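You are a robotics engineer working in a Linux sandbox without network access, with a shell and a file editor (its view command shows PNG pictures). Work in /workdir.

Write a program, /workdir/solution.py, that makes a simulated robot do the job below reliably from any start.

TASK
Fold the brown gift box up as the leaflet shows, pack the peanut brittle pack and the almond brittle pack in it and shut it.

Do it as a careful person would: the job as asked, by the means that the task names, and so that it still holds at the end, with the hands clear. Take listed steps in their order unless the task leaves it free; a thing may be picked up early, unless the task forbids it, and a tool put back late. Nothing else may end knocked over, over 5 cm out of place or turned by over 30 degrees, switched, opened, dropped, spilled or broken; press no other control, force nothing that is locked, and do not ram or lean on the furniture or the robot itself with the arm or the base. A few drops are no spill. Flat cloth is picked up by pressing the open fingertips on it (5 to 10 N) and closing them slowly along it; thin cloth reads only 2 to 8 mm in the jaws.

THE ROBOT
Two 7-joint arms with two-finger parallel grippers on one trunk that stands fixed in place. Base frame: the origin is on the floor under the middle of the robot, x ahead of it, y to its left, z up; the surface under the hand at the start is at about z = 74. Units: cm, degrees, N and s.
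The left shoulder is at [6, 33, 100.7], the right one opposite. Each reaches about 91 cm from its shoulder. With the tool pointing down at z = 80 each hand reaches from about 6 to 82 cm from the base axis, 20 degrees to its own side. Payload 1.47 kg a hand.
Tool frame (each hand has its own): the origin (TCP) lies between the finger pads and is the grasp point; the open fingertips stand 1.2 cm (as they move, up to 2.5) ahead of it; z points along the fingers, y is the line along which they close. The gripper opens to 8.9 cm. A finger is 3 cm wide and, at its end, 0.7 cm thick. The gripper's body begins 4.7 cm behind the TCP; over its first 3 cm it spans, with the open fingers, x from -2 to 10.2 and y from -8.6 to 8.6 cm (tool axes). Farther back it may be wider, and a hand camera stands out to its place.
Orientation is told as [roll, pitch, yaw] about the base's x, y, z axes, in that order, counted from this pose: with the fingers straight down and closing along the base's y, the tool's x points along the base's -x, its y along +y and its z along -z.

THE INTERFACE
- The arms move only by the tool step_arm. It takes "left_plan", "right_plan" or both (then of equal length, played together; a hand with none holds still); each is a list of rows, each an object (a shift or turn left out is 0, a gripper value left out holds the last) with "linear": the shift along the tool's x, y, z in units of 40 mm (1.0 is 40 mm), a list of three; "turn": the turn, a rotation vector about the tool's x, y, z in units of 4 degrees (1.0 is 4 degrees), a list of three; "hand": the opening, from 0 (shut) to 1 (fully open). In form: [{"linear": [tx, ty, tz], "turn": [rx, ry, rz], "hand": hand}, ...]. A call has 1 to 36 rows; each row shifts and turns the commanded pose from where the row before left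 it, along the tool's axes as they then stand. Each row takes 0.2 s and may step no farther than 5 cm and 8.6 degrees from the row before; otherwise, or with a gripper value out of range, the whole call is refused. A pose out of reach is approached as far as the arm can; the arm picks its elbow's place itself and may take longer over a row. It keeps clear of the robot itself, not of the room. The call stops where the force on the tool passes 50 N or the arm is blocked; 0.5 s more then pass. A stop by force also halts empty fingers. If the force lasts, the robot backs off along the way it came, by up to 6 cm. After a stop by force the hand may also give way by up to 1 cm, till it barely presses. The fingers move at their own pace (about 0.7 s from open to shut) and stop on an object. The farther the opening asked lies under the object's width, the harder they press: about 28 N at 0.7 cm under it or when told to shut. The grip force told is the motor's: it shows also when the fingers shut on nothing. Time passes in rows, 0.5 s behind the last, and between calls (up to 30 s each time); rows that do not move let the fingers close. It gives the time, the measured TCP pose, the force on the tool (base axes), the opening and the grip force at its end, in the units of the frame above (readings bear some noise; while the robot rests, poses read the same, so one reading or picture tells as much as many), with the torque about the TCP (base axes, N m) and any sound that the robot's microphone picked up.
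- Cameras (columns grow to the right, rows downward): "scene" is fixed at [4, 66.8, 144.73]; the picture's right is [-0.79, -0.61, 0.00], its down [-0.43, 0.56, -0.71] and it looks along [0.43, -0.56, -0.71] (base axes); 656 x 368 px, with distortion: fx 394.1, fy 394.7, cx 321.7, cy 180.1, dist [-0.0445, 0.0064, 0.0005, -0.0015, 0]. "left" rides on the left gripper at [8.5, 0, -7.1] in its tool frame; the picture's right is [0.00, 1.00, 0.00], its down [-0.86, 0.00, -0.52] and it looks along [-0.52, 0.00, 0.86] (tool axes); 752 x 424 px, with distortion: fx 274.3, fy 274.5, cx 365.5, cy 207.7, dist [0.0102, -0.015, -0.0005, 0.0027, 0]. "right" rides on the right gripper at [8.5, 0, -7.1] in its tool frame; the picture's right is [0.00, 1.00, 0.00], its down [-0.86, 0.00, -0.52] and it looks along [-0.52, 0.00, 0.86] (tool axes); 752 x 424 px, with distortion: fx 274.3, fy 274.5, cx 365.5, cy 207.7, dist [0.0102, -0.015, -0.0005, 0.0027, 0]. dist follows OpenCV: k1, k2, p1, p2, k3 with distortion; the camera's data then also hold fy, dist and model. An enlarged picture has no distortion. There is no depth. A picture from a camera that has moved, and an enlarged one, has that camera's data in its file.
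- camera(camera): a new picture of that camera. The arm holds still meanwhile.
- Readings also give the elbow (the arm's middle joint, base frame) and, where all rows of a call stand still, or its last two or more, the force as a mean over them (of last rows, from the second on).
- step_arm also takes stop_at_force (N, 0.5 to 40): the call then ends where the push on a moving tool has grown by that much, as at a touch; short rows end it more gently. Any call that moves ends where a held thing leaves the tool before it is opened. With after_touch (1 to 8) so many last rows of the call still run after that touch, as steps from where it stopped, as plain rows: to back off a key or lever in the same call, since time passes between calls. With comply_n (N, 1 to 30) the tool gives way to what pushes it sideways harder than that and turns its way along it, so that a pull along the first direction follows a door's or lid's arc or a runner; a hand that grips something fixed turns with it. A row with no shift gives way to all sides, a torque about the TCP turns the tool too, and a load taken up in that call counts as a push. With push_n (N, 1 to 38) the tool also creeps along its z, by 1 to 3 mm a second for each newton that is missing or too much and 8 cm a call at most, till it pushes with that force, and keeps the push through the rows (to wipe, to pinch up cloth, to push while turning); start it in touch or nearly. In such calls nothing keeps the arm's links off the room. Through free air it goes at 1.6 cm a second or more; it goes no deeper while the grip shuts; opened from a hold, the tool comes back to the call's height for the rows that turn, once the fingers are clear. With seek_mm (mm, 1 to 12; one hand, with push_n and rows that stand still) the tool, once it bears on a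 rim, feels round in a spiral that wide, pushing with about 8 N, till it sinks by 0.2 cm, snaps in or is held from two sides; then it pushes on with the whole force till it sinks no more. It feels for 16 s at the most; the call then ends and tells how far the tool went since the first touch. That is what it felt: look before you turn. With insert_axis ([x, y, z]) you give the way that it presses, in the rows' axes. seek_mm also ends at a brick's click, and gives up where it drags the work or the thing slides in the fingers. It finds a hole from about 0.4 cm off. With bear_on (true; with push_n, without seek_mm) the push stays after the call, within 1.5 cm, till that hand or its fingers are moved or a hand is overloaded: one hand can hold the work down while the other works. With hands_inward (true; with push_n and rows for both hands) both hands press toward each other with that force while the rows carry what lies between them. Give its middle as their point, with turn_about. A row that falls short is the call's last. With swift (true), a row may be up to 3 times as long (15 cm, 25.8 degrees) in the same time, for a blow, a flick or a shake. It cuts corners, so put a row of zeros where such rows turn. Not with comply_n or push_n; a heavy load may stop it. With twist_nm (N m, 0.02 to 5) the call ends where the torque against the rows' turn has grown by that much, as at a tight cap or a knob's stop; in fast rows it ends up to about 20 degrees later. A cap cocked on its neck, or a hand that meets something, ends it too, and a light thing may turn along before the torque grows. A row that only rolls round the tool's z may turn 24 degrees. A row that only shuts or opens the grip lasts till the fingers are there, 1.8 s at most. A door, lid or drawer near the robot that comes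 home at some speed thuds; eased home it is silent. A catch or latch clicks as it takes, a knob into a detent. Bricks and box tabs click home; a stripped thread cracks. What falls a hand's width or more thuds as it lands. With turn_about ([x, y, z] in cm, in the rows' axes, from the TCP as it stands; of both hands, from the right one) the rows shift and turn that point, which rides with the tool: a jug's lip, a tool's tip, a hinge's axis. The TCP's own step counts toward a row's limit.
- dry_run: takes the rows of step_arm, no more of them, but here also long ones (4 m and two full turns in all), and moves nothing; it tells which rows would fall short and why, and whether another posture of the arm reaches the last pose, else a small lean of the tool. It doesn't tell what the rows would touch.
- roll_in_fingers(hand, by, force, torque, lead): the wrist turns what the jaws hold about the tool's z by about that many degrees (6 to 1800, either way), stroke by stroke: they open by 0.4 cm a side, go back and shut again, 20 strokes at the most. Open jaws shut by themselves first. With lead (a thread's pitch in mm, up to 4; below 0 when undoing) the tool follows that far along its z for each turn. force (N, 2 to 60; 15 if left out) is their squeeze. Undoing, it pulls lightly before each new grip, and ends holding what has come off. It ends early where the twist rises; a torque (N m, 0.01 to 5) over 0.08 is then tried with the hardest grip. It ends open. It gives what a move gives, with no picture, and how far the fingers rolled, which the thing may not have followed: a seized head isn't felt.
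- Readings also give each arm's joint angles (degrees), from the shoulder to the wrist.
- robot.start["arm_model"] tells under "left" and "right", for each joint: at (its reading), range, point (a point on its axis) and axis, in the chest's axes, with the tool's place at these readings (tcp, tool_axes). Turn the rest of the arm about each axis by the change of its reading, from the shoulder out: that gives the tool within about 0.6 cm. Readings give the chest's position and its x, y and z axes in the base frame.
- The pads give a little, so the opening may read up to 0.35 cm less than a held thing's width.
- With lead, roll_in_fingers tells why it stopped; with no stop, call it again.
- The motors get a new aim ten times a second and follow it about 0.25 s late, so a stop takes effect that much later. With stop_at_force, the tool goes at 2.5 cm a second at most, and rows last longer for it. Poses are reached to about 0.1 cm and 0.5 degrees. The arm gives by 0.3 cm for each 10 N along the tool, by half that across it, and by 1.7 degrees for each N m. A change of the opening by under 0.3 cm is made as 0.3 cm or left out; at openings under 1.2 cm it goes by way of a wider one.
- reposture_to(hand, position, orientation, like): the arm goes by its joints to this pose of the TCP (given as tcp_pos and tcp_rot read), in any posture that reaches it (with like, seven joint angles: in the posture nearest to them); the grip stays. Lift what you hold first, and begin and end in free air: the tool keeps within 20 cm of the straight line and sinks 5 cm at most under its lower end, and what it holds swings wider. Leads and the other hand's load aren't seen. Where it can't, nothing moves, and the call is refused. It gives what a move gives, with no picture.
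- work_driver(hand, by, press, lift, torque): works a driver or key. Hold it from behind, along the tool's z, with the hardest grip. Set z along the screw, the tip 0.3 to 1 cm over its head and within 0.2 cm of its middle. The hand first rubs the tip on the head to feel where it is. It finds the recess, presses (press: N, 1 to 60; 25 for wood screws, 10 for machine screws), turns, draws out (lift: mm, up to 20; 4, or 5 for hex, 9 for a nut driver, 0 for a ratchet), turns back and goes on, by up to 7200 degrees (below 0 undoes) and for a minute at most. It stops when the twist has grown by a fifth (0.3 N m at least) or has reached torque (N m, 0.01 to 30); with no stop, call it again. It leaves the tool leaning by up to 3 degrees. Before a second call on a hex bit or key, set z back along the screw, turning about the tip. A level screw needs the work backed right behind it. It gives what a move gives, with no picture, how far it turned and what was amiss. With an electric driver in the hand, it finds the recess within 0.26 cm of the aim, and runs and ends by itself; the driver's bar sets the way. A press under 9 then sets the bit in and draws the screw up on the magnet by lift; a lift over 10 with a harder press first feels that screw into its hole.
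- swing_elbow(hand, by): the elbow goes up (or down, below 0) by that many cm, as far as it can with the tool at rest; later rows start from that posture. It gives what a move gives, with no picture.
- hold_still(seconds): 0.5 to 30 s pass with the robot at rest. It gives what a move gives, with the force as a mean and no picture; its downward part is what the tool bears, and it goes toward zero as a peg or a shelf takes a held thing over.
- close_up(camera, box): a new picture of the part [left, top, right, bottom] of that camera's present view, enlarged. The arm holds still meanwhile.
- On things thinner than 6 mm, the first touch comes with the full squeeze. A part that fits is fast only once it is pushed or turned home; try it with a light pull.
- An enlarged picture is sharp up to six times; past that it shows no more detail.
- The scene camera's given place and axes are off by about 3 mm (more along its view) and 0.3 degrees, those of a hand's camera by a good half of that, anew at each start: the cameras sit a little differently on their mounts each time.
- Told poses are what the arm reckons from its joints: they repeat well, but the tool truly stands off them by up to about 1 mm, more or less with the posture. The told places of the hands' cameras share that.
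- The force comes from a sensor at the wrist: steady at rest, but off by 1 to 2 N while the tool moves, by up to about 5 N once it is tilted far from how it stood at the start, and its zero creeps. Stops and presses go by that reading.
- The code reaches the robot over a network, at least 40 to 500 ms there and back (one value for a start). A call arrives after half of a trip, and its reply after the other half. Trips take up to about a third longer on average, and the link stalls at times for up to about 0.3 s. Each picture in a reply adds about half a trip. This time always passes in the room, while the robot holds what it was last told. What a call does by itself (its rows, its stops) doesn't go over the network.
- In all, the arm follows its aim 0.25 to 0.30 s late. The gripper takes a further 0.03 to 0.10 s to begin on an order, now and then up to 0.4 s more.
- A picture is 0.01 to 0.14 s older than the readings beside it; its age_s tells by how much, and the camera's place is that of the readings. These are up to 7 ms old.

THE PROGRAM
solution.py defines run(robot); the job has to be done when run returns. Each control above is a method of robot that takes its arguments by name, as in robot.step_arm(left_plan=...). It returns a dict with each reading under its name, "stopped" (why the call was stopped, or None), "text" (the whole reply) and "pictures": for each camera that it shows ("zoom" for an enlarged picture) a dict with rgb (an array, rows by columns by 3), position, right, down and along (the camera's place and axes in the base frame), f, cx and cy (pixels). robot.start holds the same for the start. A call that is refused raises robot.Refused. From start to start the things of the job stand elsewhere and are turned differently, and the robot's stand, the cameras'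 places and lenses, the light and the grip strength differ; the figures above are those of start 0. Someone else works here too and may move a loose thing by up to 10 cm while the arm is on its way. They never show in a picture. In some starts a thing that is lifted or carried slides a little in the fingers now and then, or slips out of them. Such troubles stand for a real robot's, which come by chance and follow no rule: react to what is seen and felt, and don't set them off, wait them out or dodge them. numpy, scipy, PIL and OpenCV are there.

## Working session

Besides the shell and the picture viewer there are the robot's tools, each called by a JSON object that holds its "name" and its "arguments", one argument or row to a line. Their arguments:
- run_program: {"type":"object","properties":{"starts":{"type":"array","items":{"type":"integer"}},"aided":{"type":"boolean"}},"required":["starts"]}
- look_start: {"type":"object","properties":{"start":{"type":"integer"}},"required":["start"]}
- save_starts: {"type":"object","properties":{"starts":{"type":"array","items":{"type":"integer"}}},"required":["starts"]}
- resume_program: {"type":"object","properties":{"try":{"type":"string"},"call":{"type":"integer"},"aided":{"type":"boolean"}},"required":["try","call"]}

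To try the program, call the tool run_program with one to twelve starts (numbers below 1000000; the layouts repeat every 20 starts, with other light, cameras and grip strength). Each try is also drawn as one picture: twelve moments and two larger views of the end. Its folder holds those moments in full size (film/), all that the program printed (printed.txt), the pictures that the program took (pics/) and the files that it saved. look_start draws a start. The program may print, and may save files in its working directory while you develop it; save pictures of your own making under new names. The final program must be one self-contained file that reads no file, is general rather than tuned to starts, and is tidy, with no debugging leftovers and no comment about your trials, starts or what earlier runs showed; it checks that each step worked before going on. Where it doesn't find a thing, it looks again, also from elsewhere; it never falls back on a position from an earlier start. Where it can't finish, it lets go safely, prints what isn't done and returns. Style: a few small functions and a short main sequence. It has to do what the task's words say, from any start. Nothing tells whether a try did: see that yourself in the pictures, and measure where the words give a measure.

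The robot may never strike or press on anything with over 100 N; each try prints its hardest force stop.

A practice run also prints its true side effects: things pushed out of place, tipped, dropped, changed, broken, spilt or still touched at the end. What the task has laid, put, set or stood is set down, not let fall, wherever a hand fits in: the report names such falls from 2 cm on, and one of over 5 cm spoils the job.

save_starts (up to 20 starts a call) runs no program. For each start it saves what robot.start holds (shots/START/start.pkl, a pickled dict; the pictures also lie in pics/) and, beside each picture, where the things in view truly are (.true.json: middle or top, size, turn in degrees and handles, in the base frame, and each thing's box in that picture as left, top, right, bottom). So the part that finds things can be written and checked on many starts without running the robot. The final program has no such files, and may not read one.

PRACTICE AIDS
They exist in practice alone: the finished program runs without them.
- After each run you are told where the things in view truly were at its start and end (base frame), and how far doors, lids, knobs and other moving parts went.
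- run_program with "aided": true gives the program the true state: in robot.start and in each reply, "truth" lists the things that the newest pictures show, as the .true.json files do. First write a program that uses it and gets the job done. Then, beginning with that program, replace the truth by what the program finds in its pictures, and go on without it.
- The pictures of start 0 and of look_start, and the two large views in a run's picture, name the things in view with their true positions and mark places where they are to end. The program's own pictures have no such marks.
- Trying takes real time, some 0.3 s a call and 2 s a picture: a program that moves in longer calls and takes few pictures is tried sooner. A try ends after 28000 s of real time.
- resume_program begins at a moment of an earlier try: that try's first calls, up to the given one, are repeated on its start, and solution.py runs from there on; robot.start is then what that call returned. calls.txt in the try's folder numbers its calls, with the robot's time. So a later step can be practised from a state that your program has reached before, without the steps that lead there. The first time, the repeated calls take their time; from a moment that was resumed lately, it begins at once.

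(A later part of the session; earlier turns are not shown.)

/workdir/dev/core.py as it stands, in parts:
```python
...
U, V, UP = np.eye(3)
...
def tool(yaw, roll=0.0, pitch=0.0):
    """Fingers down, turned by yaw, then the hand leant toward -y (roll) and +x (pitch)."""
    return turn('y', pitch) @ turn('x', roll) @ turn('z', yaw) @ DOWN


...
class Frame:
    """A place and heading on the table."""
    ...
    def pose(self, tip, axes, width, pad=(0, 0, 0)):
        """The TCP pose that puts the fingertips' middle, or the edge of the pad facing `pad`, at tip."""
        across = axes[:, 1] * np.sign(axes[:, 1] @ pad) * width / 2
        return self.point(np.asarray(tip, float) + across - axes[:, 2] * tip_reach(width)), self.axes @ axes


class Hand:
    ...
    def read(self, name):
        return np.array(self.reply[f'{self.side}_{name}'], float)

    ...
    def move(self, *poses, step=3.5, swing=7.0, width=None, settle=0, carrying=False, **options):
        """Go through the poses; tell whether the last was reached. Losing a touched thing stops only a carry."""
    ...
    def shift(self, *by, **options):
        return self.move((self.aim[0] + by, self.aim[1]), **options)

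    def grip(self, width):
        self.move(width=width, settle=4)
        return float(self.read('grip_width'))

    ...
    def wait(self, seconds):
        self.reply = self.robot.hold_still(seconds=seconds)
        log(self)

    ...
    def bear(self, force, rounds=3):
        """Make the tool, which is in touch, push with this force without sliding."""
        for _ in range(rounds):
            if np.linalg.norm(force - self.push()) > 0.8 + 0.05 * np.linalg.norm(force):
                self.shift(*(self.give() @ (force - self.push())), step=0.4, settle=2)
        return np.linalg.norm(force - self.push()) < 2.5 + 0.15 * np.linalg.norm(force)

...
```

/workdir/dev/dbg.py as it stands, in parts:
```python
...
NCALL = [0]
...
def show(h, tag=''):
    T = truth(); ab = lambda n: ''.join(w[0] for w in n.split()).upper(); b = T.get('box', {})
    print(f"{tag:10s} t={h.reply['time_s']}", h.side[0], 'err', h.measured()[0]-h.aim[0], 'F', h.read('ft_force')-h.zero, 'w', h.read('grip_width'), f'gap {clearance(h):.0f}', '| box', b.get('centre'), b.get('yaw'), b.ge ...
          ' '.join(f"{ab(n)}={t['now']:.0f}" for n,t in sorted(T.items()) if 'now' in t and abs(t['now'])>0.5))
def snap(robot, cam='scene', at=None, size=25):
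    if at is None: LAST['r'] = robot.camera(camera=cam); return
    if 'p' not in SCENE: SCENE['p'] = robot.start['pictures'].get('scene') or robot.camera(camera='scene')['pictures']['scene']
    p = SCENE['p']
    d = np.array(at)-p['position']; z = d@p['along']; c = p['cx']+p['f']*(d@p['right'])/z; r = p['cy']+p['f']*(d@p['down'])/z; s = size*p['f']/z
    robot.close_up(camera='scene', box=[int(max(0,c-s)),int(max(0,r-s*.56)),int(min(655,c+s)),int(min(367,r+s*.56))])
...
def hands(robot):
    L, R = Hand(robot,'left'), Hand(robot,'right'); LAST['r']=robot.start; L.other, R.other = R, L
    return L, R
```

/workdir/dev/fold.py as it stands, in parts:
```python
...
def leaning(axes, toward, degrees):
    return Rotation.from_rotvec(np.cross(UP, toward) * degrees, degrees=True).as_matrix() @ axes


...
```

{"name": "resume_program", "arguments": {
  "try": "runs/028_start4",
  "call": 143,
  "aided": true
}}

```text
start 4: the program ran to its end; ended at 263 s after 26 calls; force stops 0; side effects: gift box is still touched; picture: runs/030_start4/film.png
truly, at the start (base frame, cm): brown gift box middle [48.0, 19.1, 74.1], turned 3.0 degrees; peanut brittle pack middle [43.7, -24.6, 75.7], turned 22.0 degrees; brown gift box inside top [48.0, 19.2, 74.3], turned 3.0 degrees; almond brittle pack middle [52.4, -21.2, 75.7], turned 22.0 degrees; brittle board middle [48.1, -22.9, 74.4], turned 22.0 degrees; brown gift box left side middle [37.1, 18.5, 74.1], turned to 0.0 degrees (shut 90.0, open 0.0); brown gift box front wall middle [48.5, 9.2, 74.1], turned to -0.0 degrees (shut 90.0, open 0.0); brown gift box left front ear middle [37.6, 8.4, 74.1], turned to -0.0 degrees (shut 90.0, open 0.0); brown gift box wall top middle [48.6, 6.6, 74.1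], turned to -0.0 degrees (shut 90.0, open 0.0); brown gift box back wall middle [47.5, 29.0, 74.1], turned to -0.0 degrees (shut 90.0, open 0.0); brown gift box left back ear middle [36.6, 28.4, 74.1], turned to 0.0 degrees (shut 90.0, open 0.0); brown gift box inner wall middle [48.8, 4.0, 74.1], turned to 0.0 degrees (shut 90.0, open 0.0); brown gift box right side middle [58.9, 19.6, 74.1], turned to 0.0 degrees (shut 90.0, open 0.0); brown gift box right front ear middle [59.4, 9.5, 74.1], turned to -0.0 degrees (shut 90.0, open 0.0); brown gift box right back ear middle [58.4, 29.5, 74.1], turned to 0.0 degrees (shut 90.0, open 0.0); brown gift box lid middle [47.0, 38.4, 74.1], turned to 0.0 degrees (shut 90.0, open 0.0)
truly, at the end (base frame, cm): brown gift box middle [48.0, 19.1, 74.1], turned 3.0 degrees; peanut brittle pack middle [43.7, -24.6, 75.7], turned 22.0 degrees; brown gift box inside top [48.0, 19.3, 74.3], turned 3.0 degrees; almond brittle pack middle [52.4, -21.2, 75.7], turned 22.0 degrees; brown gift box back wall middle [47.5, 29.0, 74.2], turned to 0.0 degrees (shut 90.0, open 0.0); brown gift box inner wall middle [48.5, 8.9, 80.7], turned to 12.8 degrees (shut 90.0, open 0.0); brown gift box left back ear middle [40.9, 26.1, 76.9], turned to 88.8 degrees (shut 90.0, open 0.0); brown gift box right back ear middle [54.3, 26.7, 76.9], turned to 90.0 degrees (shut 90.0, open 0.0); brown gift box wall top middle [48.5, 8.8, 78.2], turned to 26.0 degrees (shut 90.0, open 0.0); brown gift box left side middle [38.8, 18.6, 76.4], turned to 76.8 degrees (shut 90.0, open 0.0); brown gift box right side middle [57.1, 19.6, 76.4], turned to 77.3 degrees (shut 90.0, open 0.0); brown gift box front wall middle [48.4, 10.1, 76.0], turned to 54.6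 degrees (shut 90.0, open 0.0); brown gift box left front ear middle [42.0, 11.4, 77.0], turned to 89.2 degrees (shut 90.0, open 0.0); brown gift box right front ear middle [54.7, 12.1, 77.0], turned to 89.4 degrees (shut 90.0, open 0.0); brown gift box lid middle [47.0, 38.4, 74.2], turned to -0.0 degrees (shut 90.0, open 0.0); brown gift box left lid wing middle [37.1, 38.2, 74.2], turned to 0.0 degrees (shut 90.0, open 0.0)
truly, parts that move: brown gift box left side turns from 90 (shut) to 0 (open) degrees: 0 at the start, 0 to 77 on the way, 76.8 at the end; brown gift box front wall turns from 90 (shut) to 0 (open) degrees: -0 at the start, -0 to 96.2 on the way, 54.6 at the end; brown gift box left front ear turns from 90 (shut) to 0 (open) degrees: -0 at the start, -0 to 122.3 on the way, 89.2 at the end; brown gift box wall top turns from 90 (shut) to 0 (open) degrees: -0 at the start, -0 to 49.1 on the way, 26 at the end; brown gift box back wall turns from 90 (shut) to 0 (open) degrees: -0 at the start, -0 to -0 on the way, 0 at the end; brown gift box left back ear turns from 90 (shut) to 0 (open) degrees: 0 at the start, 0 to 88.9 on the way, 88.8 at the end; brown gift box inner wall turns from 90 (shut) to 0 (open) degrees: 0 at the start, 0 to 28 on the way, 12.8 at the end; brown gift box right side turns from 90 (shut) to 0 (open) degrees: 0 at the start, 0 to 77.3 on the way, 77.3 at the end
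7.9, 19.1, 74.1] 3.0 0 FW=95 IW=20 LBE=89 LFE=116 LS=76 RBE=90 RFE=111 RS=75 WT=15
-2.8,6.3   t=243.7 r err [0.04 0.17 0.44] F [-0.3 -0.8  4.5] w 4.51 gap 8 | box [47.9, 19.1, 74.1] 3.0 0 FW=96 IW=24 LBE=89 LFE=118 LS=76 RBE=90 RFE=113 RS=74 WT=20
-3.2,5.3   t=244.7 r err [0.06 0.3  0.57] F [-0.5 -0.2  5. ] w 4.59 gap 7 | box [47.9, 19.1, 74.1] 3.0 0 FW=96 IW=25 LBE=89 LFE=117 LS=75 RBE=90 RFE=113 RS=74 WT=28
-3.2,4.3   t=245.4 r err [0.08 0.36 0.69] F [-0.5  1.   6.8] w 4.67 gap 6 | box [47.9, 19.1, 74.1] 3.0 0 FW=95 IW=25 LBE=89 LFE=115 LS=75 RBE=90 RFE=112 RS=74 WT=36
-3.0,3.4   t=246.8 r err [0.07 0.35 0.63] F [-0.3  0.9  5.7] w 4.67 gap 6 | box [47.9, 19.1, 74.1] 3.0 0 FW=94 IW=21 LBE=89 LFE=107 LS=76 RBE=90 RFE=107 RS=76 WT=40
-2.8,2.5   t=247.6 r err [0.09 0.28 0.58] F [0.2 0.5 5.6] w 4.75 gap 6 | box [47.9, 19.1, 74.1] 3.0 0 FW=93 IW=20 LBE=89 LFE=103 LS=76 RBE=90 RFE=103 RS=76 WT=36
w3.5       t=249.4 r err [ 0.12 -0.1   0.56] F [-1.3 -5.   8. ] w 4.0 gap 5 | box [47.9, 19.1, 74.1] 3.0 0 FW=96 IW=22 LBE=89 LFE=122 LS=75 RBE=90 RFE=124 RS=76 WT=40
6.4
w2.5       t=250.6 r err [ 0.12 -0.05  0.53] F [-1.1 -4.8  7.6] w 3.48 gap 5 | box [47.9, 19.1, 74.1] 3.0 0 FW=92 IW=28 LBE=89 LFE=108 LS=75 RBE=90 RFE=108 RS=76 WT=42
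13.0
w1.8       t=251.7 r err [0.1  0.17 0.53] F [-0.1 -1.6  6.3] w 3.27 gap 6 | box [47.9, 19.1, 74.1] 3.0 0 FW=91 IW=27 LBE=89 LFE=108 LS=76 RBE=90 RFE=108 RS=76 WT=44
13.6
w1.4       t=252.9 r err [0.12 0.29 0.54] F [-0.1  0.6  5.6] w 3.27 gap 6 | box [47.9, 19.1, 74.1] 3.0 0 FW=90 IW=27 LBE=89 LFE=107 LS=76 RBE=90 RFE=106 RS=76 WT=45
12.7
   !! 254.5 right stopped in row 3 (right hand): the held thing left the tool; the commanded pose is now the measured one ['stopped in row 3 (right hand): the held thing left the tool; the commanded pose is now the measured one']
w1.1       t=255.5 r err [0.1  0.35 0.55] F [-0.6  2.   8.7] w 3.27 gap 6 | box [48.0, 19.1, 74.1] 3.0 0 FW=89 IW=27 LBE=89 LFE=105 LS=77 RBE=90 RFE=104 RS=77 WT=47
12.5
w0.8       t=256.7 r err [0.09 0.4  0.57] F [-1.   1.7  9.3] w 3.27 gap 6 | box [48.0, 19.1, 74.1] 3.0 0 FW=88 IW=27 LBE=89 LFE=104 LS=77 RBE=90 RFE=103 RS=77 WT=48
12.3
open       t=261.9 r err [0.1  0.34 0.83] F [-0.5 -1.4  3.9] w 4.35 gap 6 | box [48.0, 19.1, 74.1] 3.0 0 FW=94 IW=18 LBE=89 LFE=108 LS=77 RBE=90 RFE=109 RS=77 WT=43
up         t=263.1 r err [-0.01 -0.06 -0.19] F [-0.4  0.2 -0.9] w 4.08 gap 9 | box [48.0, 19.1, 74.1] 3.0 0 FW=55 IW=13 LBE=89 LFE=89 LS=77 RBE=90 RFE=89 RS=77 WT=26
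CALL [22]
```

```bash
cd /workdir; cat runs/030_start4/printed.txt | cut -c1-220
```

```text
start      t=234.2 l err [0. 0. 0.] F [-2.   5.5 33.7] w 6.4 gap 13 | box [47.9, 19.1, 74.1] 3.0 0 FW=50 IW=10 LBE=89 LFE=89 LS=77 RBE=90 RFE=89 RS=75 WT=5
pin        t=235.4 l err [-0.03 -0.33 -0.08] F [ 0.7  0.6 30.1] w 6.32 gap 13 | box [47.9, 19.1, 74.1] 3.0 0 FW=50 IW=10 LBE=89 LFE=89 LS=77 RBE=90 RFE=89 RS=75 WT=5
lead       t=237.7 r err [ 0.06  0.11 -0.06] F [-0.3 -0.1 -0.7] w 4.43 gap 17 | box [47.9, 19.1, 74.1] 3.0 0 FW=50 IW=10 LBE=89 LFE=89 LS=77 RBE=90 RFE=89 RS=75 WT=5
5.0,5.7    t=239.1 r err [0.06 0.02 0.05] F [-0.1 -0.4 -0.9] w 4.43 gap 14 | box [47.9, 19.1, 74.1] 3.0 0 FW=58 IW=10 LBE=89 LFE=89 LS=77 RBE=90 RFE=89 RS=75 WT=5
2.5,7.0    t=240.3 r err [0.02 0.05 0.05] F [-0.3 -0.9 -0.9] w 4.4 gap 12 | box [47.9, 19.1, 74.1] 3.0 0 FW=77 IW=10 LBE=89 LFE=89 LS=77 RBE=90 RFE=89 RS=75 WT=6
-0.5,7.6   t=241.7 r err [0.05 0.02 0.08] F [ 0.1 -1.9 -0.8] w 4.4 gap 10 | box [47.9, 19.1, 74.1] 3.0 0 FW=92 IW=14 LBE=89 LFE=97 LS=77 RBE=90 RFE=96 RS=75 WT=10
-2.0,7.2   t=242.7 r err [ 0.07 -0.    0.06] F [ 0.1 -2.5  0.6] w 4.43 gap 9 | box [47.9, 19.1, 74.1] 3.0 0 FW=95 IW=20 LBE=89 LFE=116 LS=76 RBE=90 RFE=111 RS=75 WT=15
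-2.8,6.3   t=243.7 r err [0.04 0.17 0.44] F [-0.3 -0.8  4.5] w 4.51 gap 8 | box [47.9, 19.1, 74.1] 3.0 0 FW=96 IW=24 LBE=89 LFE=118 LS=76 RBE=90 RFE=113 RS=74 WT=20
-3.2,5.3   t=244.7 r err [0.06 0.3  0.57] F [-0.5 -0.2  5. ] w 4.59 gap 7 | box [47.9, 19.1, 74.1] 3.0 0 FW=96 IW=25 LBE=89 LFE=117 LS=75 RBE=90 RFE=113 RS=74 WT=28
-3.2,4.3   t=245.4 r err [0.08 0.36 0.69] F [-0.5  1.   6.8] w 4.67 gap 6 | box [47.9, 19.1, 74.1] 3.0 0 FW=95 IW=25 LBE=89 LFE=115 LS=75 RBE=90 RFE=112 RS=74 WT=36
-3.0,3.4   t=246.8 r err [0.07 0.35 0.63] F [-0.3  0.9  5.7] w 4.67 gap 6 | box [47.9, 19.1, 74.1] 3.0 0 FW=94 IW=21 LBE=89 LFE=107 LS=76 RBE=90 RFE=107 RS=76 WT=40
-2.8,2.5   t=247.6 r err [0.09 0.28 0.58] F [0.2 0.5 5.6] w 4.75 gap 6 | box [47.9, 19.1, 74.1] 3.0 0 FW=93 IW=20 LBE=89 LFE=103 LS=76 RBE=90 RFE=103 RS=76 WT=36
w3.5       t=249.4 r err [ 0.12 -0.1   0.56] F [-1.3 -5.   8. ] w 4.0 gap 5 | box [47.9, 19.1, 74.1] 3.0 0 FW=96 IW=22 LBE=89 LFE=122 LS=75 RBE=90 RFE=124 RS=76 WT=40
6.4
w2.5       t=250.6 r err [ 0.12 -0.05  0.53] F [-1.1 -4.8  7.6] w 3.48 gap 5 | box [47.9, 19.1, 74.1] 3.0 0 FW=92 IW=28 LBE=89 LFE=108 LS=75 RBE=90 RFE=108 RS=76 WT=42
13.0
w1.8       t=251.7 r err [0.1  0.17 0.53] F [-0.1 -1.6  6.3] w 3.27 gap 6 | box [47.9, 19.1, 74.1] 3.0 0 FW=91 IW=27 LBE=89 LFE=108 LS=76 RBE=90 RFE=108 RS=76 WT=44
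13.6
w1.4       t=252.9 r err [0.12 0.29 0.54] F [-0.1  0.6  5.6] w 3.27 gap 6 | box [47.9, 19.1, 74.1] 3.0 0 FW=90 IW=27 LBE=89 LFE=107 LS=76 RBE=90 RFE=106 RS=76 WT=45
12.7
   !! 254.5 right stopped in row 3 (right hand): the held thing left the tool; the commanded pose is now the measured one ['stopped in row 3 (right hand): the held thing left the tool; the commanded pose is now the measu
w1.1       t=255.5 r err [0.1  0.35 0.55] F [-0.6  2.   8.7] w 3.27 gap 6 | box [48.0, 19.1, 74.1] 3.0 0 FW=89 IW=27 LBE=89 LFE=105 LS=77 RBE=90 RFE=104 RS=77 WT=47
12.5
w0.8       t=256.7 r err [0.09 0.4  0.57] F [-1.   1.7  9.3] w 3.27 gap 6 | box [48.0, 19.1, 74.1] 3.0 0 FW=88 IW=27 LBE=89 LFE=104 LS=77 RBE=90 RFE=103 RS=77 WT=48
12.3
open       t=261.9 r err [0.1  0.34 0.83] F [-0.5 -1.4  3.9] w 4.35 gap 6 | box [48.0, 19.1, 74.1] 3.0 0 FW=94 IW=18 LBE=89 LFE=108 LS=77 RBE=90 RFE=109 RS=77 WT=43
up         t=263.1 r err [-0.01 -0.06 -0.19] F [-0.4  0.2 -0.9] w 4.08 gap 9 | box [48.0, 19.1, 74.1] 3.0 0 FW=55 IW=13 LBE=89 LFE=89 LS=77 RBE=90 RFE=89 RS=77 WT=26
CALL [22]
```

```bash
cd /workdir; ls runs/030_start4/pics; python3 -c "
import cv2,numpy as np,glob
f=sorted(glob.glob('runs/030_start4/pics/*.png'))
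im=[cv2.imread(x) for x in f]
im=[np.clip(i.astype(float)*1.6,0,255).astype('uint8') for i in im]
cv2.imwrite('dev/a.png',np.vstack([np.hstack(im[:2]),np.hstack(im[2:4])]))"
```

```text
191_right.json
191_right.png
200_right.json
200_right.png
204_right.json
204_right.png
205_left.json
205_left.png
```

View /workdir/dev/a.png

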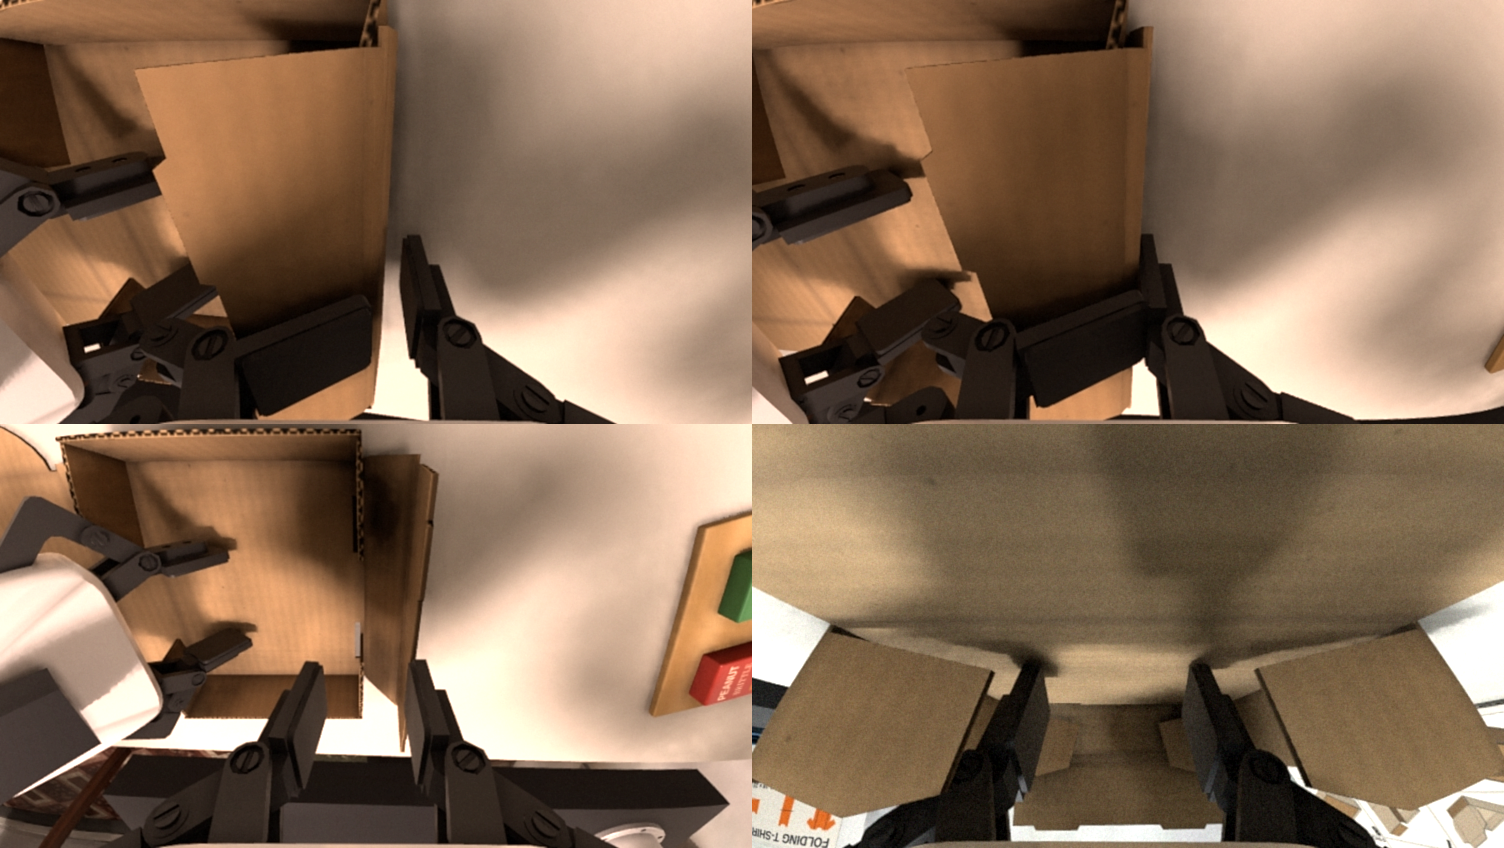

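```bash
cd /workdir; cat > dev/e2.py <<'EOF'
def run(robot):
    L, R = hands(robot)
    box = Frame(47.9,19.1,3.0)
    show(L,'start')
    L.bear(-30*UP); show(L,'pin')
    out = -V
    at = lambda x, z, lean, w: box.pose((0,-7.65-x,z), leaning(tool(180), out, lean), w, V)
    R.move(at(12,9,45,4.5), width=4.5)
    R.move(at(9,2.8,45,4.5)); show(R,'lead')
    path = [(5,3.2,45,4.5),(3,3.6,45,4.5),(1.5,3.8,45,4.5),(0.2,3.8,45,4.5),(0.2,3.5,38,4.2),(0.2,3.3,30,4),(0.2,3.2,20,3.8),(0.2,3.0,10,3.6),(0.2,2.6,3,3.4),(0.2,2.1,0,3.0)]
    for p in path:
        R.move(at(*p), width=p[3], step=1); show(R,'%.1f,%.1f,%.0f'%p[:3])
    snap(robot,'right')
    for w in (2.5,1.8,1.4,1.1,0.8):
        R.move(at(0.2,1.6,0,max(w,1.1)), width=w, settle=2); show(R,f'w{w}'); print(R.read('grip_force'))
    R.wait(2)
    snap(robot,'right')
    R.grip(4); show(R,'open')
    R.shift(0,0,9); show(R,'up')
    snap(robot,'right'); snap(robot,'left')
    print('CALL', NCALL)
EOF
cat dev/core.py dev/dbg.py dev/fold.py dev/e2.py > solution.py
cat > dev/m4.py <<'EOF'
import cv2,numpy as np,glob,sys,os
d=sorted(glob.glob('/workdir/runs/*'))[-1] if len(sys.argv)<2 or sys.argv[1]=='-' else glob.glob(f'/workdir/runs/{sys.argv[1]}*')[0]
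f=sorted(glob.glob(d+'/pics/*.png'))
f=[x for x in f if not os.path.basename(x).startswith('000')]
if len(sys.argv)>2: f=[f[int(i)] for i in sys.argv[2].split(',')]
f=f[-6:]
im=[]
for x in f:
    i=cv2.resize(cv2.imread(x),(752,424)); i=np.clip(i.astype(float)*min(1.8,215/np.percentile(i,90)),0,255).astype('uint8')
    cv2.putText(i,os.path.basename(x),(5,20),0,0.6,(0,255,255),2); im.append(i)
if len(im)%2: im.append(im[0]*0)
cv2.imwrite('/workdir/dev/a.jpg',np.vstack([np.hstack(im[k:k+2]) for k in range(0,len(im),2)]))
EOF
```

```text
(no output)
```

{"name": "resume_program", "arguments": {
  "try": "runs/028_start4",
  "call": 143,
  "aided": true
}}

```text
start 4: the program ran to its end; ended at 272 s after 27 calls; force stops 0; side effects: gift box is still touched; picture: runs/031_start4/film.png
truly, at the start (base frame, cm): brown gift box middle [48.0, 19.1, 74.1], turned 3.0 degrees; peanut brittle pack middle [43.7, -24.6, 75.7], turned 22.0 degrees; brown gift box inside top [48.0, 19.2, 74.3], turned 3.0 degrees; almond brittle pack middle [52.4, -21.2, 75.7], turned 22.0 degrees; brittle board middle [48.1, -22.9, 74.4], turned 22.0 degrees; brown gift box left side middle [37.1, 18.5, 74.1], turned to 0.0 degrees (shut 90.0, open 0.0); brown gift box front wall middle [48.5, 9.2, 74.1], turned to -0.0 degrees (shut 90.0, open 0.0); brown gift box left front ear middle [37.6, 8.4, 74.1], turned to -0.0 degrees (shut 90.0, open 0.0); brown gift box wall top middle [48.6, 6.6, 74.1], turned to -0.0 degrees (shut 90.0, open 0.0); brown gift box back wall middle [47.5, 29.0, 74.1], turned to -0.0 degrees (shut 90.0, open 0.0); brown gift box left back ear middle [36.6, 28.4, 74.1], turned to 0.0 degrees (shut 90.0, open 0.0); brown gift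 box inner wall middle [48.8, 4.0, 74.1], turned to 0.0 degrees (shut 90.0, open 0.0); brown gift box right side middle [58.9, 19.6, 74.1], turned to 0.0 degrees (shut 90.0, open 0.0); brown gift box right front ear middle [59.4, 9.5, 74.1], turned to -0.0 degrees (shut 90.0, open 0.0); brown gift box right back ear middle [58.4, 29.5, 74.1], turned to 0.0 degrees (shut 90.0, open 0.0); brown gift box lid middle [47.0, 38.4, 74.1], turned to 0.0 degrees (shut 90.0, open 0.0)
truly, at the end (base frame, cm): brown gift box middle [48.0, 19.4, 74.1], turned 3.0 degrees; peanut brittle pack middle [43.7, -24.6, 75.7], turned 22.0 degrees; brown gift box inside top [48.0, 19.6, 74.3], turned 3.0 degrees; almond brittle pack middle [52.4, -21.2, 75.7], turned 22.0 degrees; brown gift box inner wall middle [48.5, 9.3, 80.8], turned to 9.8 degrees (shut 90.0, open 0.0); brown gift box back wall middle [47.4, 29.3, 74.2], turned to 0.0 degrees (shut 90.0, open 0.0); brown gift box left back ear middle [40.6, 26.4, 77.1], turned to 88.8 degrees (shut 90.0, open 0.0); brown gift box right back ear middle [54.5, 27.1, 77.1], turned to 90.0 degrees (shut 90.0, open 0.0); brown gift box wall top middle [48.5, 9.3, 78.3], turned to 26.1 degrees (shut 90.0, open 0.0); brown gift box left side middle [38.6, 18.9, 76.3], turned to 71.1 degrees (shut 90.0, open 0.0); brown gift box right side middle [57.3, 19.9, 76.3], turned to 72.3 degrees (shut 90.0, open 0.0); brown gift box front wall middle [48.5, 10.5, 76.1], turned to 56.9 degrees (shut 90.0, open 0.0); brown gift box left front ear middle [41.7, 11.7, 77.2], turned to 89.2 degrees (shut 90.0, open 0.0); brown gift box right front ear middle [55.0, 12.4, 77.2], turned to 89.4 degrees (shut 90.0, open 0.0); brown gift box lid middle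 [46.9, 38.7, 74.2], turned to -0.0 degrees (shut 90.0, open 0.0); brown gift box left lid wing middle [37.0, 38.5, 74.2], turned to 0.0 degrees (shut 90.0, open 0.0)
truly, parts that move: brown gift box left side turns from 90 (shut) to 0 (open) degrees: 0 at the start, 0 to 77 on the way, 71.1 at the end; brown gift box front wall turns from 90 (shut) to 0 (open) degrees: -0 at the start, -0 to 99.9 on the way, 56.9 at the end; brown gift box left front ear turns from 90 (shut) to 0 (open) degrees: -0 at the start, -0 to 131 on the way, 89.2 at the end; brown gift box wall top turns from 90 (shut) to 0 (open) degrees: -0 at the start, -0 to 48.3 on the way, 26.1 at the end; brown gift box back wall turns from 90 (shut) to 0 (open) degrees: -0 at the start, -0 to -0 on the way, 0 at the end; brown gift box left back ear turns from 90 (shut) to 0 (open) degrees: 0 at the start, 0 to 88.9 on the way, 88.8 at the end; brown gift box inner wall turns from 90 (shut) to 0 (open) degrees: 0 at the start, 0 to 23.6 on the way, 9.8 at the end; brown gift box right side turns from 90 (shut) to 0 (open) degrees: 0 at the start, 0 to 75 on the way, 72.3 at the end
0 RFE=126 RS=74 WT=18
0.2,3.3,30 t=246.2 r err [0.14 0.06 0.57] F [-0.9 -2.1  6.1] w 4.21 gap 7 | box [47.9, 19.1, 74.1] 3.0 0 FW=99 IW=24 LBE=89 LFE=131 LS=72 RBE=90 RFE=134 RS=73 WT=32
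0.2,3.2,20 t=247.1 r err [0.1  0.26 0.81] F [-0.8 -0.2  8.1] w 3.97 gap 7 | box [47.9, 19.1, 74.1] 3.0 0 FW=100 IW=23 LBE=89 LFE=131 LS=71 RBE=90 RFE=136 RS=73 WT=43
0.2,3.0,10 t=248.4 r err [0.11 0.41 0.93] F [-0.8  0.8  8.7] w 3.83 gap 6 | box [47.9, 19.1, 74.1] 3.0 0 FW=99 IW=21 LBE=89 LFE=129 LS=72 RBE=90 RFE=129 RS=72 WT=46
0.2,2.6,3  t=249.8 r err [0.16 0.01 0.48] F [ 0.1 -3.1  6.5] w 3.67 gap 6 | box [47.9, 19.1, 74.1] 3.0 0 FW=98 IW=15 LBE=89 LFE=125 LS=71 RBE=90 RFE=127 RS=72 WT=35
0.2,2.1,0  t=251.2 r err [0.19 0.06 0.68] F [ 0.4 -2.3  7.6] w 3.35 gap 5 | box [47.9, 19.1, 74.1] 3.0 0 FW=99 IW=18 LBE=89 LFE=129 LS=70 RBE=90 RFE=132 RS=72 WT=41
w2.5       t=252.4 r err [0.19 0.18 1.03] F [-1.5 -2.7 13. ] w 3.21 gap 5 | box [47.9, 19.1, 74.1] 3.0 0 FW=100 IW=19 LBE=89 LFE=129 LS=70 RBE=90 RFE=132 RS=71 WT=42
13.3
w1.8       t=253.6 r err [0.19 0.45 1.06] F [ 0.5  1.5 10.9] w 3.21 gap 6 | box [47.9, 19.1, 74.1] 3.0 0 FW=99 IW=19 LBE=89 LFE=126 LS=70 RBE=90 RFE=127 RS=71 WT=43
13.4
   !! 255.1 right stopped in row 3 (right hand): the held thing left the tool; the commanded pose is now the measured one ['stopped in row 3 (right hand): the held thing left the tool; the commanded pose is now the measured one']
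w1.4       t=256.6 r err [0.15 0.65 1.15] F [-2.1  2.4 15.1] w 3.16 gap 6 | box [47.9, 19.1, 74.1] 3.0 0 FW=98 IW=19 LBE=89 LFE=122 LS=70 RBE=90 RFE=121 RS=71 WT=43
18.1
   !! 258.2 right stopped in row 3 (right hand): the held thing left the tool; the commanded pose is now the measured one ['stopped in row 3 (right hand): the held thing left the tool; the commanded pose is now the measured one']
w1.1       t=259.2 r err [0.13 0.56 1.18] F [-1.1  3.1 15.7] w 3.16 gap 6 | box [47.9, 19.1, 74.1] 3.0 0 FW=94 IW=18 LBE=89 LFE=118 LS=71 RBE=90 RFE=117 RS=72 WT=46
18.7
w0.8       t=265.2 r err [0.14 0.59 1.15] F [-2.   2.  15.8] w 3.16 gap 6 | box [47.9, 19.1, 74.1] 3.0 0 FW=94 IW=17 LBE=89 LFE=119 LS=71 RBE=90 RFE=118 RS=72 WT=48
18.2
open       t=270.3 r err [0.21 0.52 1.36] F [ 0.  -1.4  3.3] w 4.32 gap 6 | box [48.0, 19.4, 74.1] 3.0 0 FW=97 IW=14 LBE=89 LFE=118 LS=71 RBE=90 RFE=121 RS=72 WT=41
up         t=271.5 r err [-0.03 -0.02 -0.12] F [-0.1  0.2 -1.1] w 4.05 gap 9 | box [48.0, 19.4, 74.1] 3.0 0 FW=57 IW=10 LBE=89 LFE=89 LS=71 RBE=90 RFE=89 RS=72 WT=26
CALL [23]
```

```bash
cd /workdir; head -14 runs/031_start4/printed.txt | cut -c1-220; python3 dev/m4.py
```

```text
start      t=234.2 l err [0. 0. 0.] F [-2.   5.5 33.7] w 6.4 gap 13 | box [47.9, 19.1, 74.1] 3.0 0 FW=50 IW=10 LBE=89 LFE=89 LS=77 RBE=90 RFE=89 RS=75 WT=5
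pin        t=235.4 l err [-0.03 -0.33 -0.08] F [ 0.7  0.5 30.2] w 6.32 gap 13 | box [47.9, 19.1, 74.1] 3.0 0 FW=50 IW=10 LBE=89 LFE=89 LS=77 RBE=90 RFE=89 RS=75 WT=5
lead       t=239.1 r err [ 0.12 -0.01  0.06] F [-1.5 -0.9 -0.5] w 4.43 gap 16 | box [47.9, 19.1, 74.1] 3.0 0 FW=50 IW=10 LBE=89 LFE=89 LS=77 RBE=90 RFE=89 RS=75 WT=5
5.0,3.2,45 t=240.7 r err [ 0.04 -0.09  0.05] F [-1.5 -1.8 -0.2] w 4.43 gap 12 | box [47.9, 19.1, 74.1] 3.0 0 FW=75 IW=10 LBE=89 LFE=89 LS=77 RBE=90 RFE=89 RS=75 WT=6
3.0,3.6,45 t=241.9 r err [ 0.07 -0.12  0.08] F [-2.  -2.6 -0.7] w 4.4 gap 11 | box [47.9, 19.1, 74.1] 3.0 0 FW=90 IW=10 LBE=89 LFE=90 LS=77 RBE=90 RFE=90 RS=75 WT=6
1.5,3.8,45 t=242.9 r err [ 0.14 -0.17  0.12] F [-0.6 -2.9  0.1] w 4.48 gap 10 | box [47.9, 19.1, 74.1] 3.0 0 FW=94 IW=14 LBE=89 LFE=109 LS=77 RBE=90 RFE=106 RS=75 WT=11
0.2,3.8,45 t=243.8 r err [ 0.13 -0.12  0.18] F [-0.6 -3.4  1.9] w 4.56 gap 9 | box [47.9, 19.1, 74.1] 3.0 0 FW=96 IW=18 LBE=89 LFE=120 LS=76 RBE=90 RFE=116 RS=74 WT=14
0.2,3.5,38 t=245.2 r err [0.15 0.03 0.49] F [-1.3 -2.8  5.1] w 4.32 gap 8 | box [47.9, 19.1, 74.1] 3.0 0 FW=98 IW=22 LBE=89 LFE=126 LS=74 RBE=90 RFE=126 RS=74 WT=18
0.2,3.3,30 t=246.2 r err [0.14 0.06 0.57] F [-0.9 -2.1  6.1] w 4.21 gap 7 | box [47.9, 19.1, 74.1] 3.0 0 FW=99 IW=24 LBE=89 LFE=131 LS=72 RBE=90 RFE=134 RS=73 WT=32
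0.2,3.2,20 t=247.1 r err [0.1  0.26 0.81] F [-0.8 -0.2  8.1] w 3.97 gap 7 | box [47.9, 19.1, 74.1] 3.0 0 FW=100 IW=23 LBE=89 LFE=131 LS=71 RBE=90 RFE=136 RS=73 WT=43
0.2,3.0,10 t=248.4 r err [0.11 0.41 0.93] F [-0.8  0.8  8.7] w 3.83 gap 6 | box [47.9, 19.1, 74.1] 3.0 0 FW=99 IW=21 LBE=89 LFE=129 LS=72 RBE=90 RFE=129 RS=72 WT=46
0.2,2.6,3  t=249.8 r err [0.16 0.01 0.48] F [ 0.1 -3.1  6.5] w 3.67 gap 6 | box [47.9, 19.1, 74.1] 3.0 0 FW=98 IW=15 LBE=89 LFE=125 LS=71 RBE=90 RFE=127 RS=72 WT=35
0.2,2.1,0  t=251.2 r err [0.19 0.06 0.68] F [ 0.4 -2.3  7.6] w 3.35 gap 5 | box [47.9, 19.1, 74.1] 3.0 0 FW=99 IW=18 LBE=89 LFE=129 LS=70 RBE=90 RFE=132 RS=72 WT=41
w2.5       t=252.4 r err [0.19 0.18 1.03] F [-1.5 -2.7 13. ] w 3.21 gap 5 | box [47.9, 19.1, 74.1] 3.0 0 FW=100 IW=19 LBE=89 LFE=129 LS=70 RBE=90 RFE=132 RS=71 WT=42
```

View /workdir/dev/a.jpg

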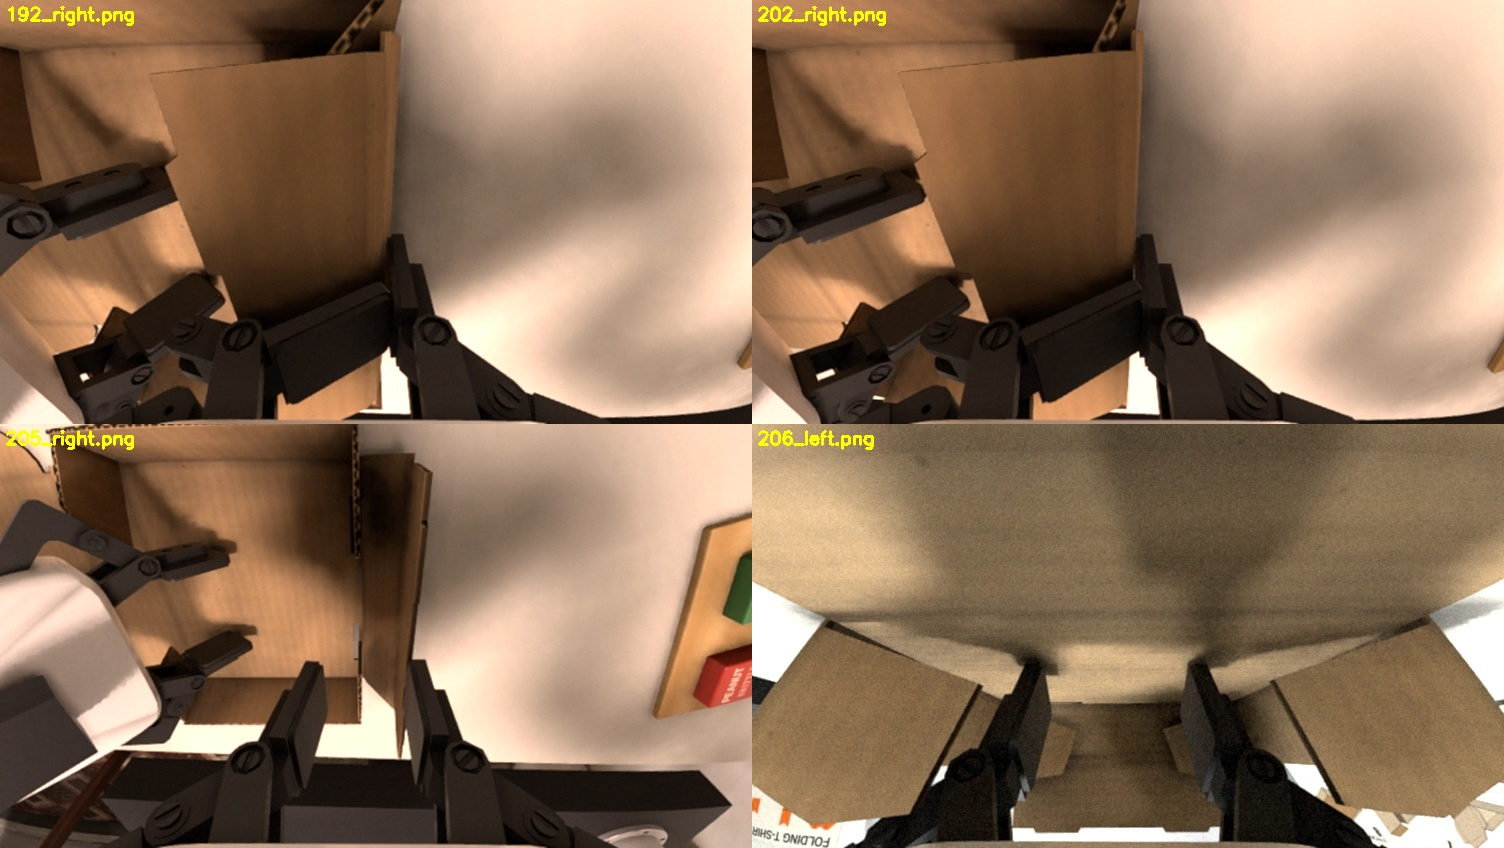

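```bash
cd /workdir; python3 - <<'EOF'
s=open('dev/core.py').read()
print('ok')
EOF
cat > dev/e2.py <<'EOF'
def run(robot):
    L, R = hands(robot)
    box = Frame(47.9,19.1,3.0)
    show(L,'start')
    L.bear(-30*UP); show(L,'pin')
    out = -V
    at = lambda x, z, lean, w: box.pose((0,-7.65-x,z), leaning(tool(180), out, lean), w, -V)
    R.move(at(8.5,11,20,0), width=0)
    R.move(at(8.5,6,20,0)); show(R,'lead')
    path = [(5,6.3,20,0),(2.5,7.4,20,0),(0,7.8,20,0),(-1.3,7.5,15,0),(-2.3,6.8,10,0),(-2.9,6,3,0),(-3.1,5.3,-4,0),
      (-3.1,5.3,-4,1.3),(-3.1,5.3,-4,2),(-3.1,5.3,-4,2.7),(-3.1,5.3,-4,3.4),(-3.1,5.3,-4,4),(-3.1,5.3,-4,4.6),
      (-3.3,4.3,0,4.4),(-3.2,3.3,0,3.6),(-2.6,2.3,0,2.9),(-1.9,1.7,0,2.1),(-1.3,1.5,0,1.5),(-0.95,1.5,0,0.8)]
    for p in path:
        R.move(at(*p), width=p[3], step=1); show(R,'%.1f,%.1f,%.0f'%p[:3])
        if p[3] in (4.6,3.6,2.1): snap(robot,'right')
    R.wait(2); show(R,'held'); print(R.read('grip_force'))
    snap(robot,'right')
    R.grip(4); show(R,'open')
    R.shift(0,0,9); show(R,'up')
    snap(robot,'right'); snap(robot,'left')
    print('CALL', NCALL)
EOF
cat dev/core.py dev/dbg.py dev/fold.py dev/e2.py > solution.py
```

```text
ok
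```

{"name": "resume_program", "arguments": {
  "try": "runs/028_start4",
  "call": 143,
  "aided": true
}}

```text
start 4: the program ran to its end; ended at 272 s after 31 calls; force stops 0; side effects: gift box is still touched; picture: runs/032_start4/film.png
truly, at the start (base frame, cm): brown gift box middle [48.0, 19.1, 74.1], turned 3.0 degrees; peanut brittle pack middle [43.7, -24.6, 75.7], turned 22.0 degrees; brown gift box inside top [48.0, 19.2, 74.3], turned 3.0 degrees; almond brittle pack middle [52.4, -21.2, 75.7], turned 22.0 degrees; brittle board middle [48.1, -22.9, 74.4], turned 22.0 degrees; brown gift box left side middle [37.1, 18.5, 74.1], turned to 0.0 degrees (shut 90.0, open 0.0); brown gift box front wall middle [48.5, 9.2, 74.1], turned to -0.0 degrees (shut 90.0, open 0.0); brown gift box left front ear middle [37.6, 8.4, 74.1], turned to -0.0 degrees (shut 90.0, open 0.0); brown gift box wall top middle [48.6, 6.6, 74.1], turned to -0.0 degrees (shut 90.0, open 0.0); brown gift box back wall middle [47.5, 29.0, 74.1], turned to -0.0 degrees (shut 90.0, open 0.0); brown gift box left back ear middle [36.6, 28.4, 74.1], turned to 0.0 degrees (shut 90.0, open 0.0); brown gift box inner wall middle [48.8, 4.0, 74.1], turned to 0.0 degrees (shut 90.0, open 0.0); brown gift box right side middle [58.9, 19.6, 74.1], turned to 0.0 degrees (shut 90.0, open 0.0); brown gift box right front ear middle [59.4, 9.5, 74.1], turned to -0.0 degrees (shut 90.0, open 0.0); brown gift box right back ear middle [58.4, 29.5, 74.1], turned to 0.0 degrees (shut 90.0, open 0.0); brown gift box lid middle [47.0, 38.4, 74.1], turned to 0.0 degrees (shut 90.0, open 0.0)
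truly, at the end (base frame, cm): brown gift box middle [47.9, 19.1, 74.1], turned 3.0 degrees; peanut brittle pack middle [43.7, -24.6, 75.7], turned 22.0 degrees; brown gift box inside top [47.9, 19.3, 74.3], turned 3.0 degrees; almond brittle pack middle [52.4, -21.2, 75.7], turned 22.0 degrees; brown gift box back wall middle [47.4, 29.0, 74.1], turned to 0.0 degrees (shut 90.0, open 0.0); brown gift box inner wall middle [48.5, 9.0, 80.8], turned to 10.4 degrees (shut 90.0, open 0.0); brown gift box left back ear middle [40.6, 26.1, 77.1], turned to 88.9 degrees (shut 90.0, open 0.0); brown gift box right back ear middle [54.4, 26.8, 77.0], turned to 90.0 degrees (shut 90.0, open 0.0); brown gift box wall top middle [48.5, 8.9, 78.3], turned to 25.2 degrees (shut 90.0, open 0.0); brown gift box left side middle [38.6, 18.6, 76.3], turned to 71.0 degrees (shut 90.0, open 0.0); brown gift box right side middle [57.2, 19.6, 76.3], turned to 73.6 degrees (shut 90.0, open 0.0); brown gift box front wall middle [48.4, 10.2, 76.0], turned to 56.4 degrees (shut 90.0, open 0.0); brown gift box left front ear middle [41.6, 11.4, 77.2], turned to 89.2 degrees (shut 90.0, open 0.0); brown gift box right front ear middle [54.9, 12.1, 77.1], turned to 89.4 degrees (shut 90.0, open 0.0); brown gift box lid middle [46.9, 38.4, 74.1], turned to -0.0 degrees (shut 90.0, open 0.0); brown gift box left lid wing middle [37.0, 38.2, 74.2], turned to 0.0 degrees (shut 90.0, open 0.0)
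truly, parts that move: brown gift box left side turns from 90 (shut) to 0 (open) degrees: 0 at the start, 0 to 77 on the way, 71 at the end; brown gift box front wall turns from 90 (shut) to 0 (open) degrees: -0 at the start, -0 to 98.9 on the way, 56.4 at the end; brown gift box left front ear turns from 90 (shut) to 0 (open) degrees: -0 at the start, -0 to 129.9 on the way, 89.2 at the end; brown gift box wall top turns from 90 (shut) to 0 (open) degrees: -0 at the start, -0 to 49 on the way, 25.2 at the end; brown gift box back wall turns from 90 (shut) to 0 (open) degrees: -0 at the start, -0 to -0 on the way, 0 at the end; brown gift box left back ear turns from 90 (shut) to 0 (open) degrees: 0 at the start, 0 to 88.9 on the way, 88.9 at the end; brown gift box inner wall turns from 90 (shut) to 0 (open) degrees: 0 at the start, 0 to 24.2 on the way, 10.4 at the end; brown gift box right side turns from 90 (shut) to 0 (open) degrees: 0 at the start, 0 to 75.7 on the way, 73.6 at the end
BE=90 RFE=132 RS=73 WT=43
-3.1,5.3,-4 t=247.3 r err [0.02 0.23 0.44] F [0.2 0.2 4.7] w 1.27 gap 5 | box [47.9, 19.1, 74.1] 3.0 0 FW=99 IW=24 LBE=89 LFE=129 LS=72 RBE=90 RFE=130 RS=72 WT=43
-3.1,5.3,-4 t=248.1 r err [0.02 0.24 0.43] F [0.4 0.3 4.9] w 2.0 gap 5 | box [47.9, 19.1, 74.1] 3.0 0 FW=99 IW=24 LBE=89 LFE=129 LS=72 RBE=90 RFE=130 RS=72 WT=43
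-3.1,5.3,-4 t=249.4 r err [0.02 0.24 0.42] F [0.5 0.4 4.9] w 2.73 gap 5 | box [47.9, 19.1, 74.1] 3.0 0 FW=99 IW=24 LBE=89 LFE=128 LS=72 RBE=90 RFE=128 RS=72 WT=44
-3.1,5.3,-4 t=250.2 r err [0.04 0.3  0.43] F [0.6 0.9 4.8] w 3.43 gap 5 | box [47.9, 19.1, 74.1] 3.0 0 FW=99 IW=23 LBE=89 LFE=128 LS=72 RBE=90 RFE=128 RS=72 WT=44
-3.1,5.3,-4 t=251.6 r err [0.02 0.3  0.41] F [0.  0.4 4.3] w 4.08 gap 5 | box [47.9, 19.1, 74.1] 3.0 0 FW=98 IW=23 LBE=89 LFE=127 LS=72 RBE=90 RFE=127 RS=72 WT=44
-3.1,5.3,-4 t=252.9 r err [0.01 0.3  0.43] F [0.2 0.8 4.5] w 4.64 gap 5 | box [47.9, 19.1, 74.1] 3.0 0 FW=98 IW=23 LBE=89 LFE=127 LS=72 RBE=90 RFE=127 RS=72 WT=44
-3.3,4.3,0 t=254.5 r err [0.05 0.48 0.64] F [-0.3  2.   5.9] w 4.56 gap 5 | box [47.9, 19.1, 74.1] 3.0 0 FW=96 IW=23 LBE=89 LFE=125 LS=73 RBE=90 RFE=124 RS=73 WT=47
-3.2,3.3,0 t=255.8 r err [0.09 0.3  0.72] F [0.7 0.4 7.4] w 3.81 gap 5 | box [47.9, 19.1, 74.1] 3.0 0 FW=96 IW=22 LBE=89 LFE=122 LS=76 RBE=90 RFE=122 RS=76 WT=49
-2.6,2.3,0 t=257.2 r err [0.23 0.11 0.69] F [ 0.6 -2.1  8.1] w 3.24 gap 5 | box [47.9, 19.1, 74.1] 3.0 0 FW=97 IW=16 LBE=89 LFE=125 LS=73 RBE=90 RFE=131 RS=75 WT=42
-1.9,1.7,0 t=258.5 r err [0.21 0.34 1.24] F [-1.1 -2.1 14.5] w 3.08 gap 6 | box [47.9, 19.1, 74.1] 3.0 0 FW=98 IW=16 LBE=89 LFE=126 LS=73 RBE=90 RFE=132 RS=75 WT=43
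-1.3,1.5,0 t=259.4 r err [0.25 0.55 1.3 ] F [-1.5  0.2 14.9] w 3.13 gap 6 | box [47.9, 19.1, 74.1] 3.0 0 FW=97 IW=15 LBE=89 LFE=121 LS=73 RBE=90 RFE=128 RS=75 WT=46
-0.9,1.5,0 t=265.0 r err [0.25 0.53 1.29] F [-1.4  0.3 14.7] w 3.16 gap 6 | box [47.9, 19.1, 74.1] 3.0 0 FW=97 IW=15 LBE=89 LFE=120 LS=73 RBE=90 RFE=124 RS=75 WT=46
held       t=267.5 r err [0.25 0.53 1.29] F [-1.5  0.3 14.8] w 3.16 gap 6 | box [47.9, 19.1, 74.1] 3.0 0 FW=97 IW=15 LBE=89 LFE=120 LS=73 RBE=90 RFE=124 RS=75 WT=47
14.9
open       t=270.1 r err [0.29 0.3  1.48] F [-0.3 -3.1  2.1] w 4.24 gap 5 | box [47.9, 19.1, 74.1] 3.0 0 FW=98 IW=15 LBE=89 LFE=123 LS=71 RBE=90 RFE=129 RS=74 WT=41
up         t=271.5 r err [-0.    0.05  0.02] F [ 0.   0.4 -0.6] w 4.0 gap 8 | box [47.9, 19.1, 74.1] 3.0 0 FW=56 IW=10 LBE=89 LFE=89 LS=71 RBE=90 RFE=89 RS=74 WT=25
CALL [25]
```

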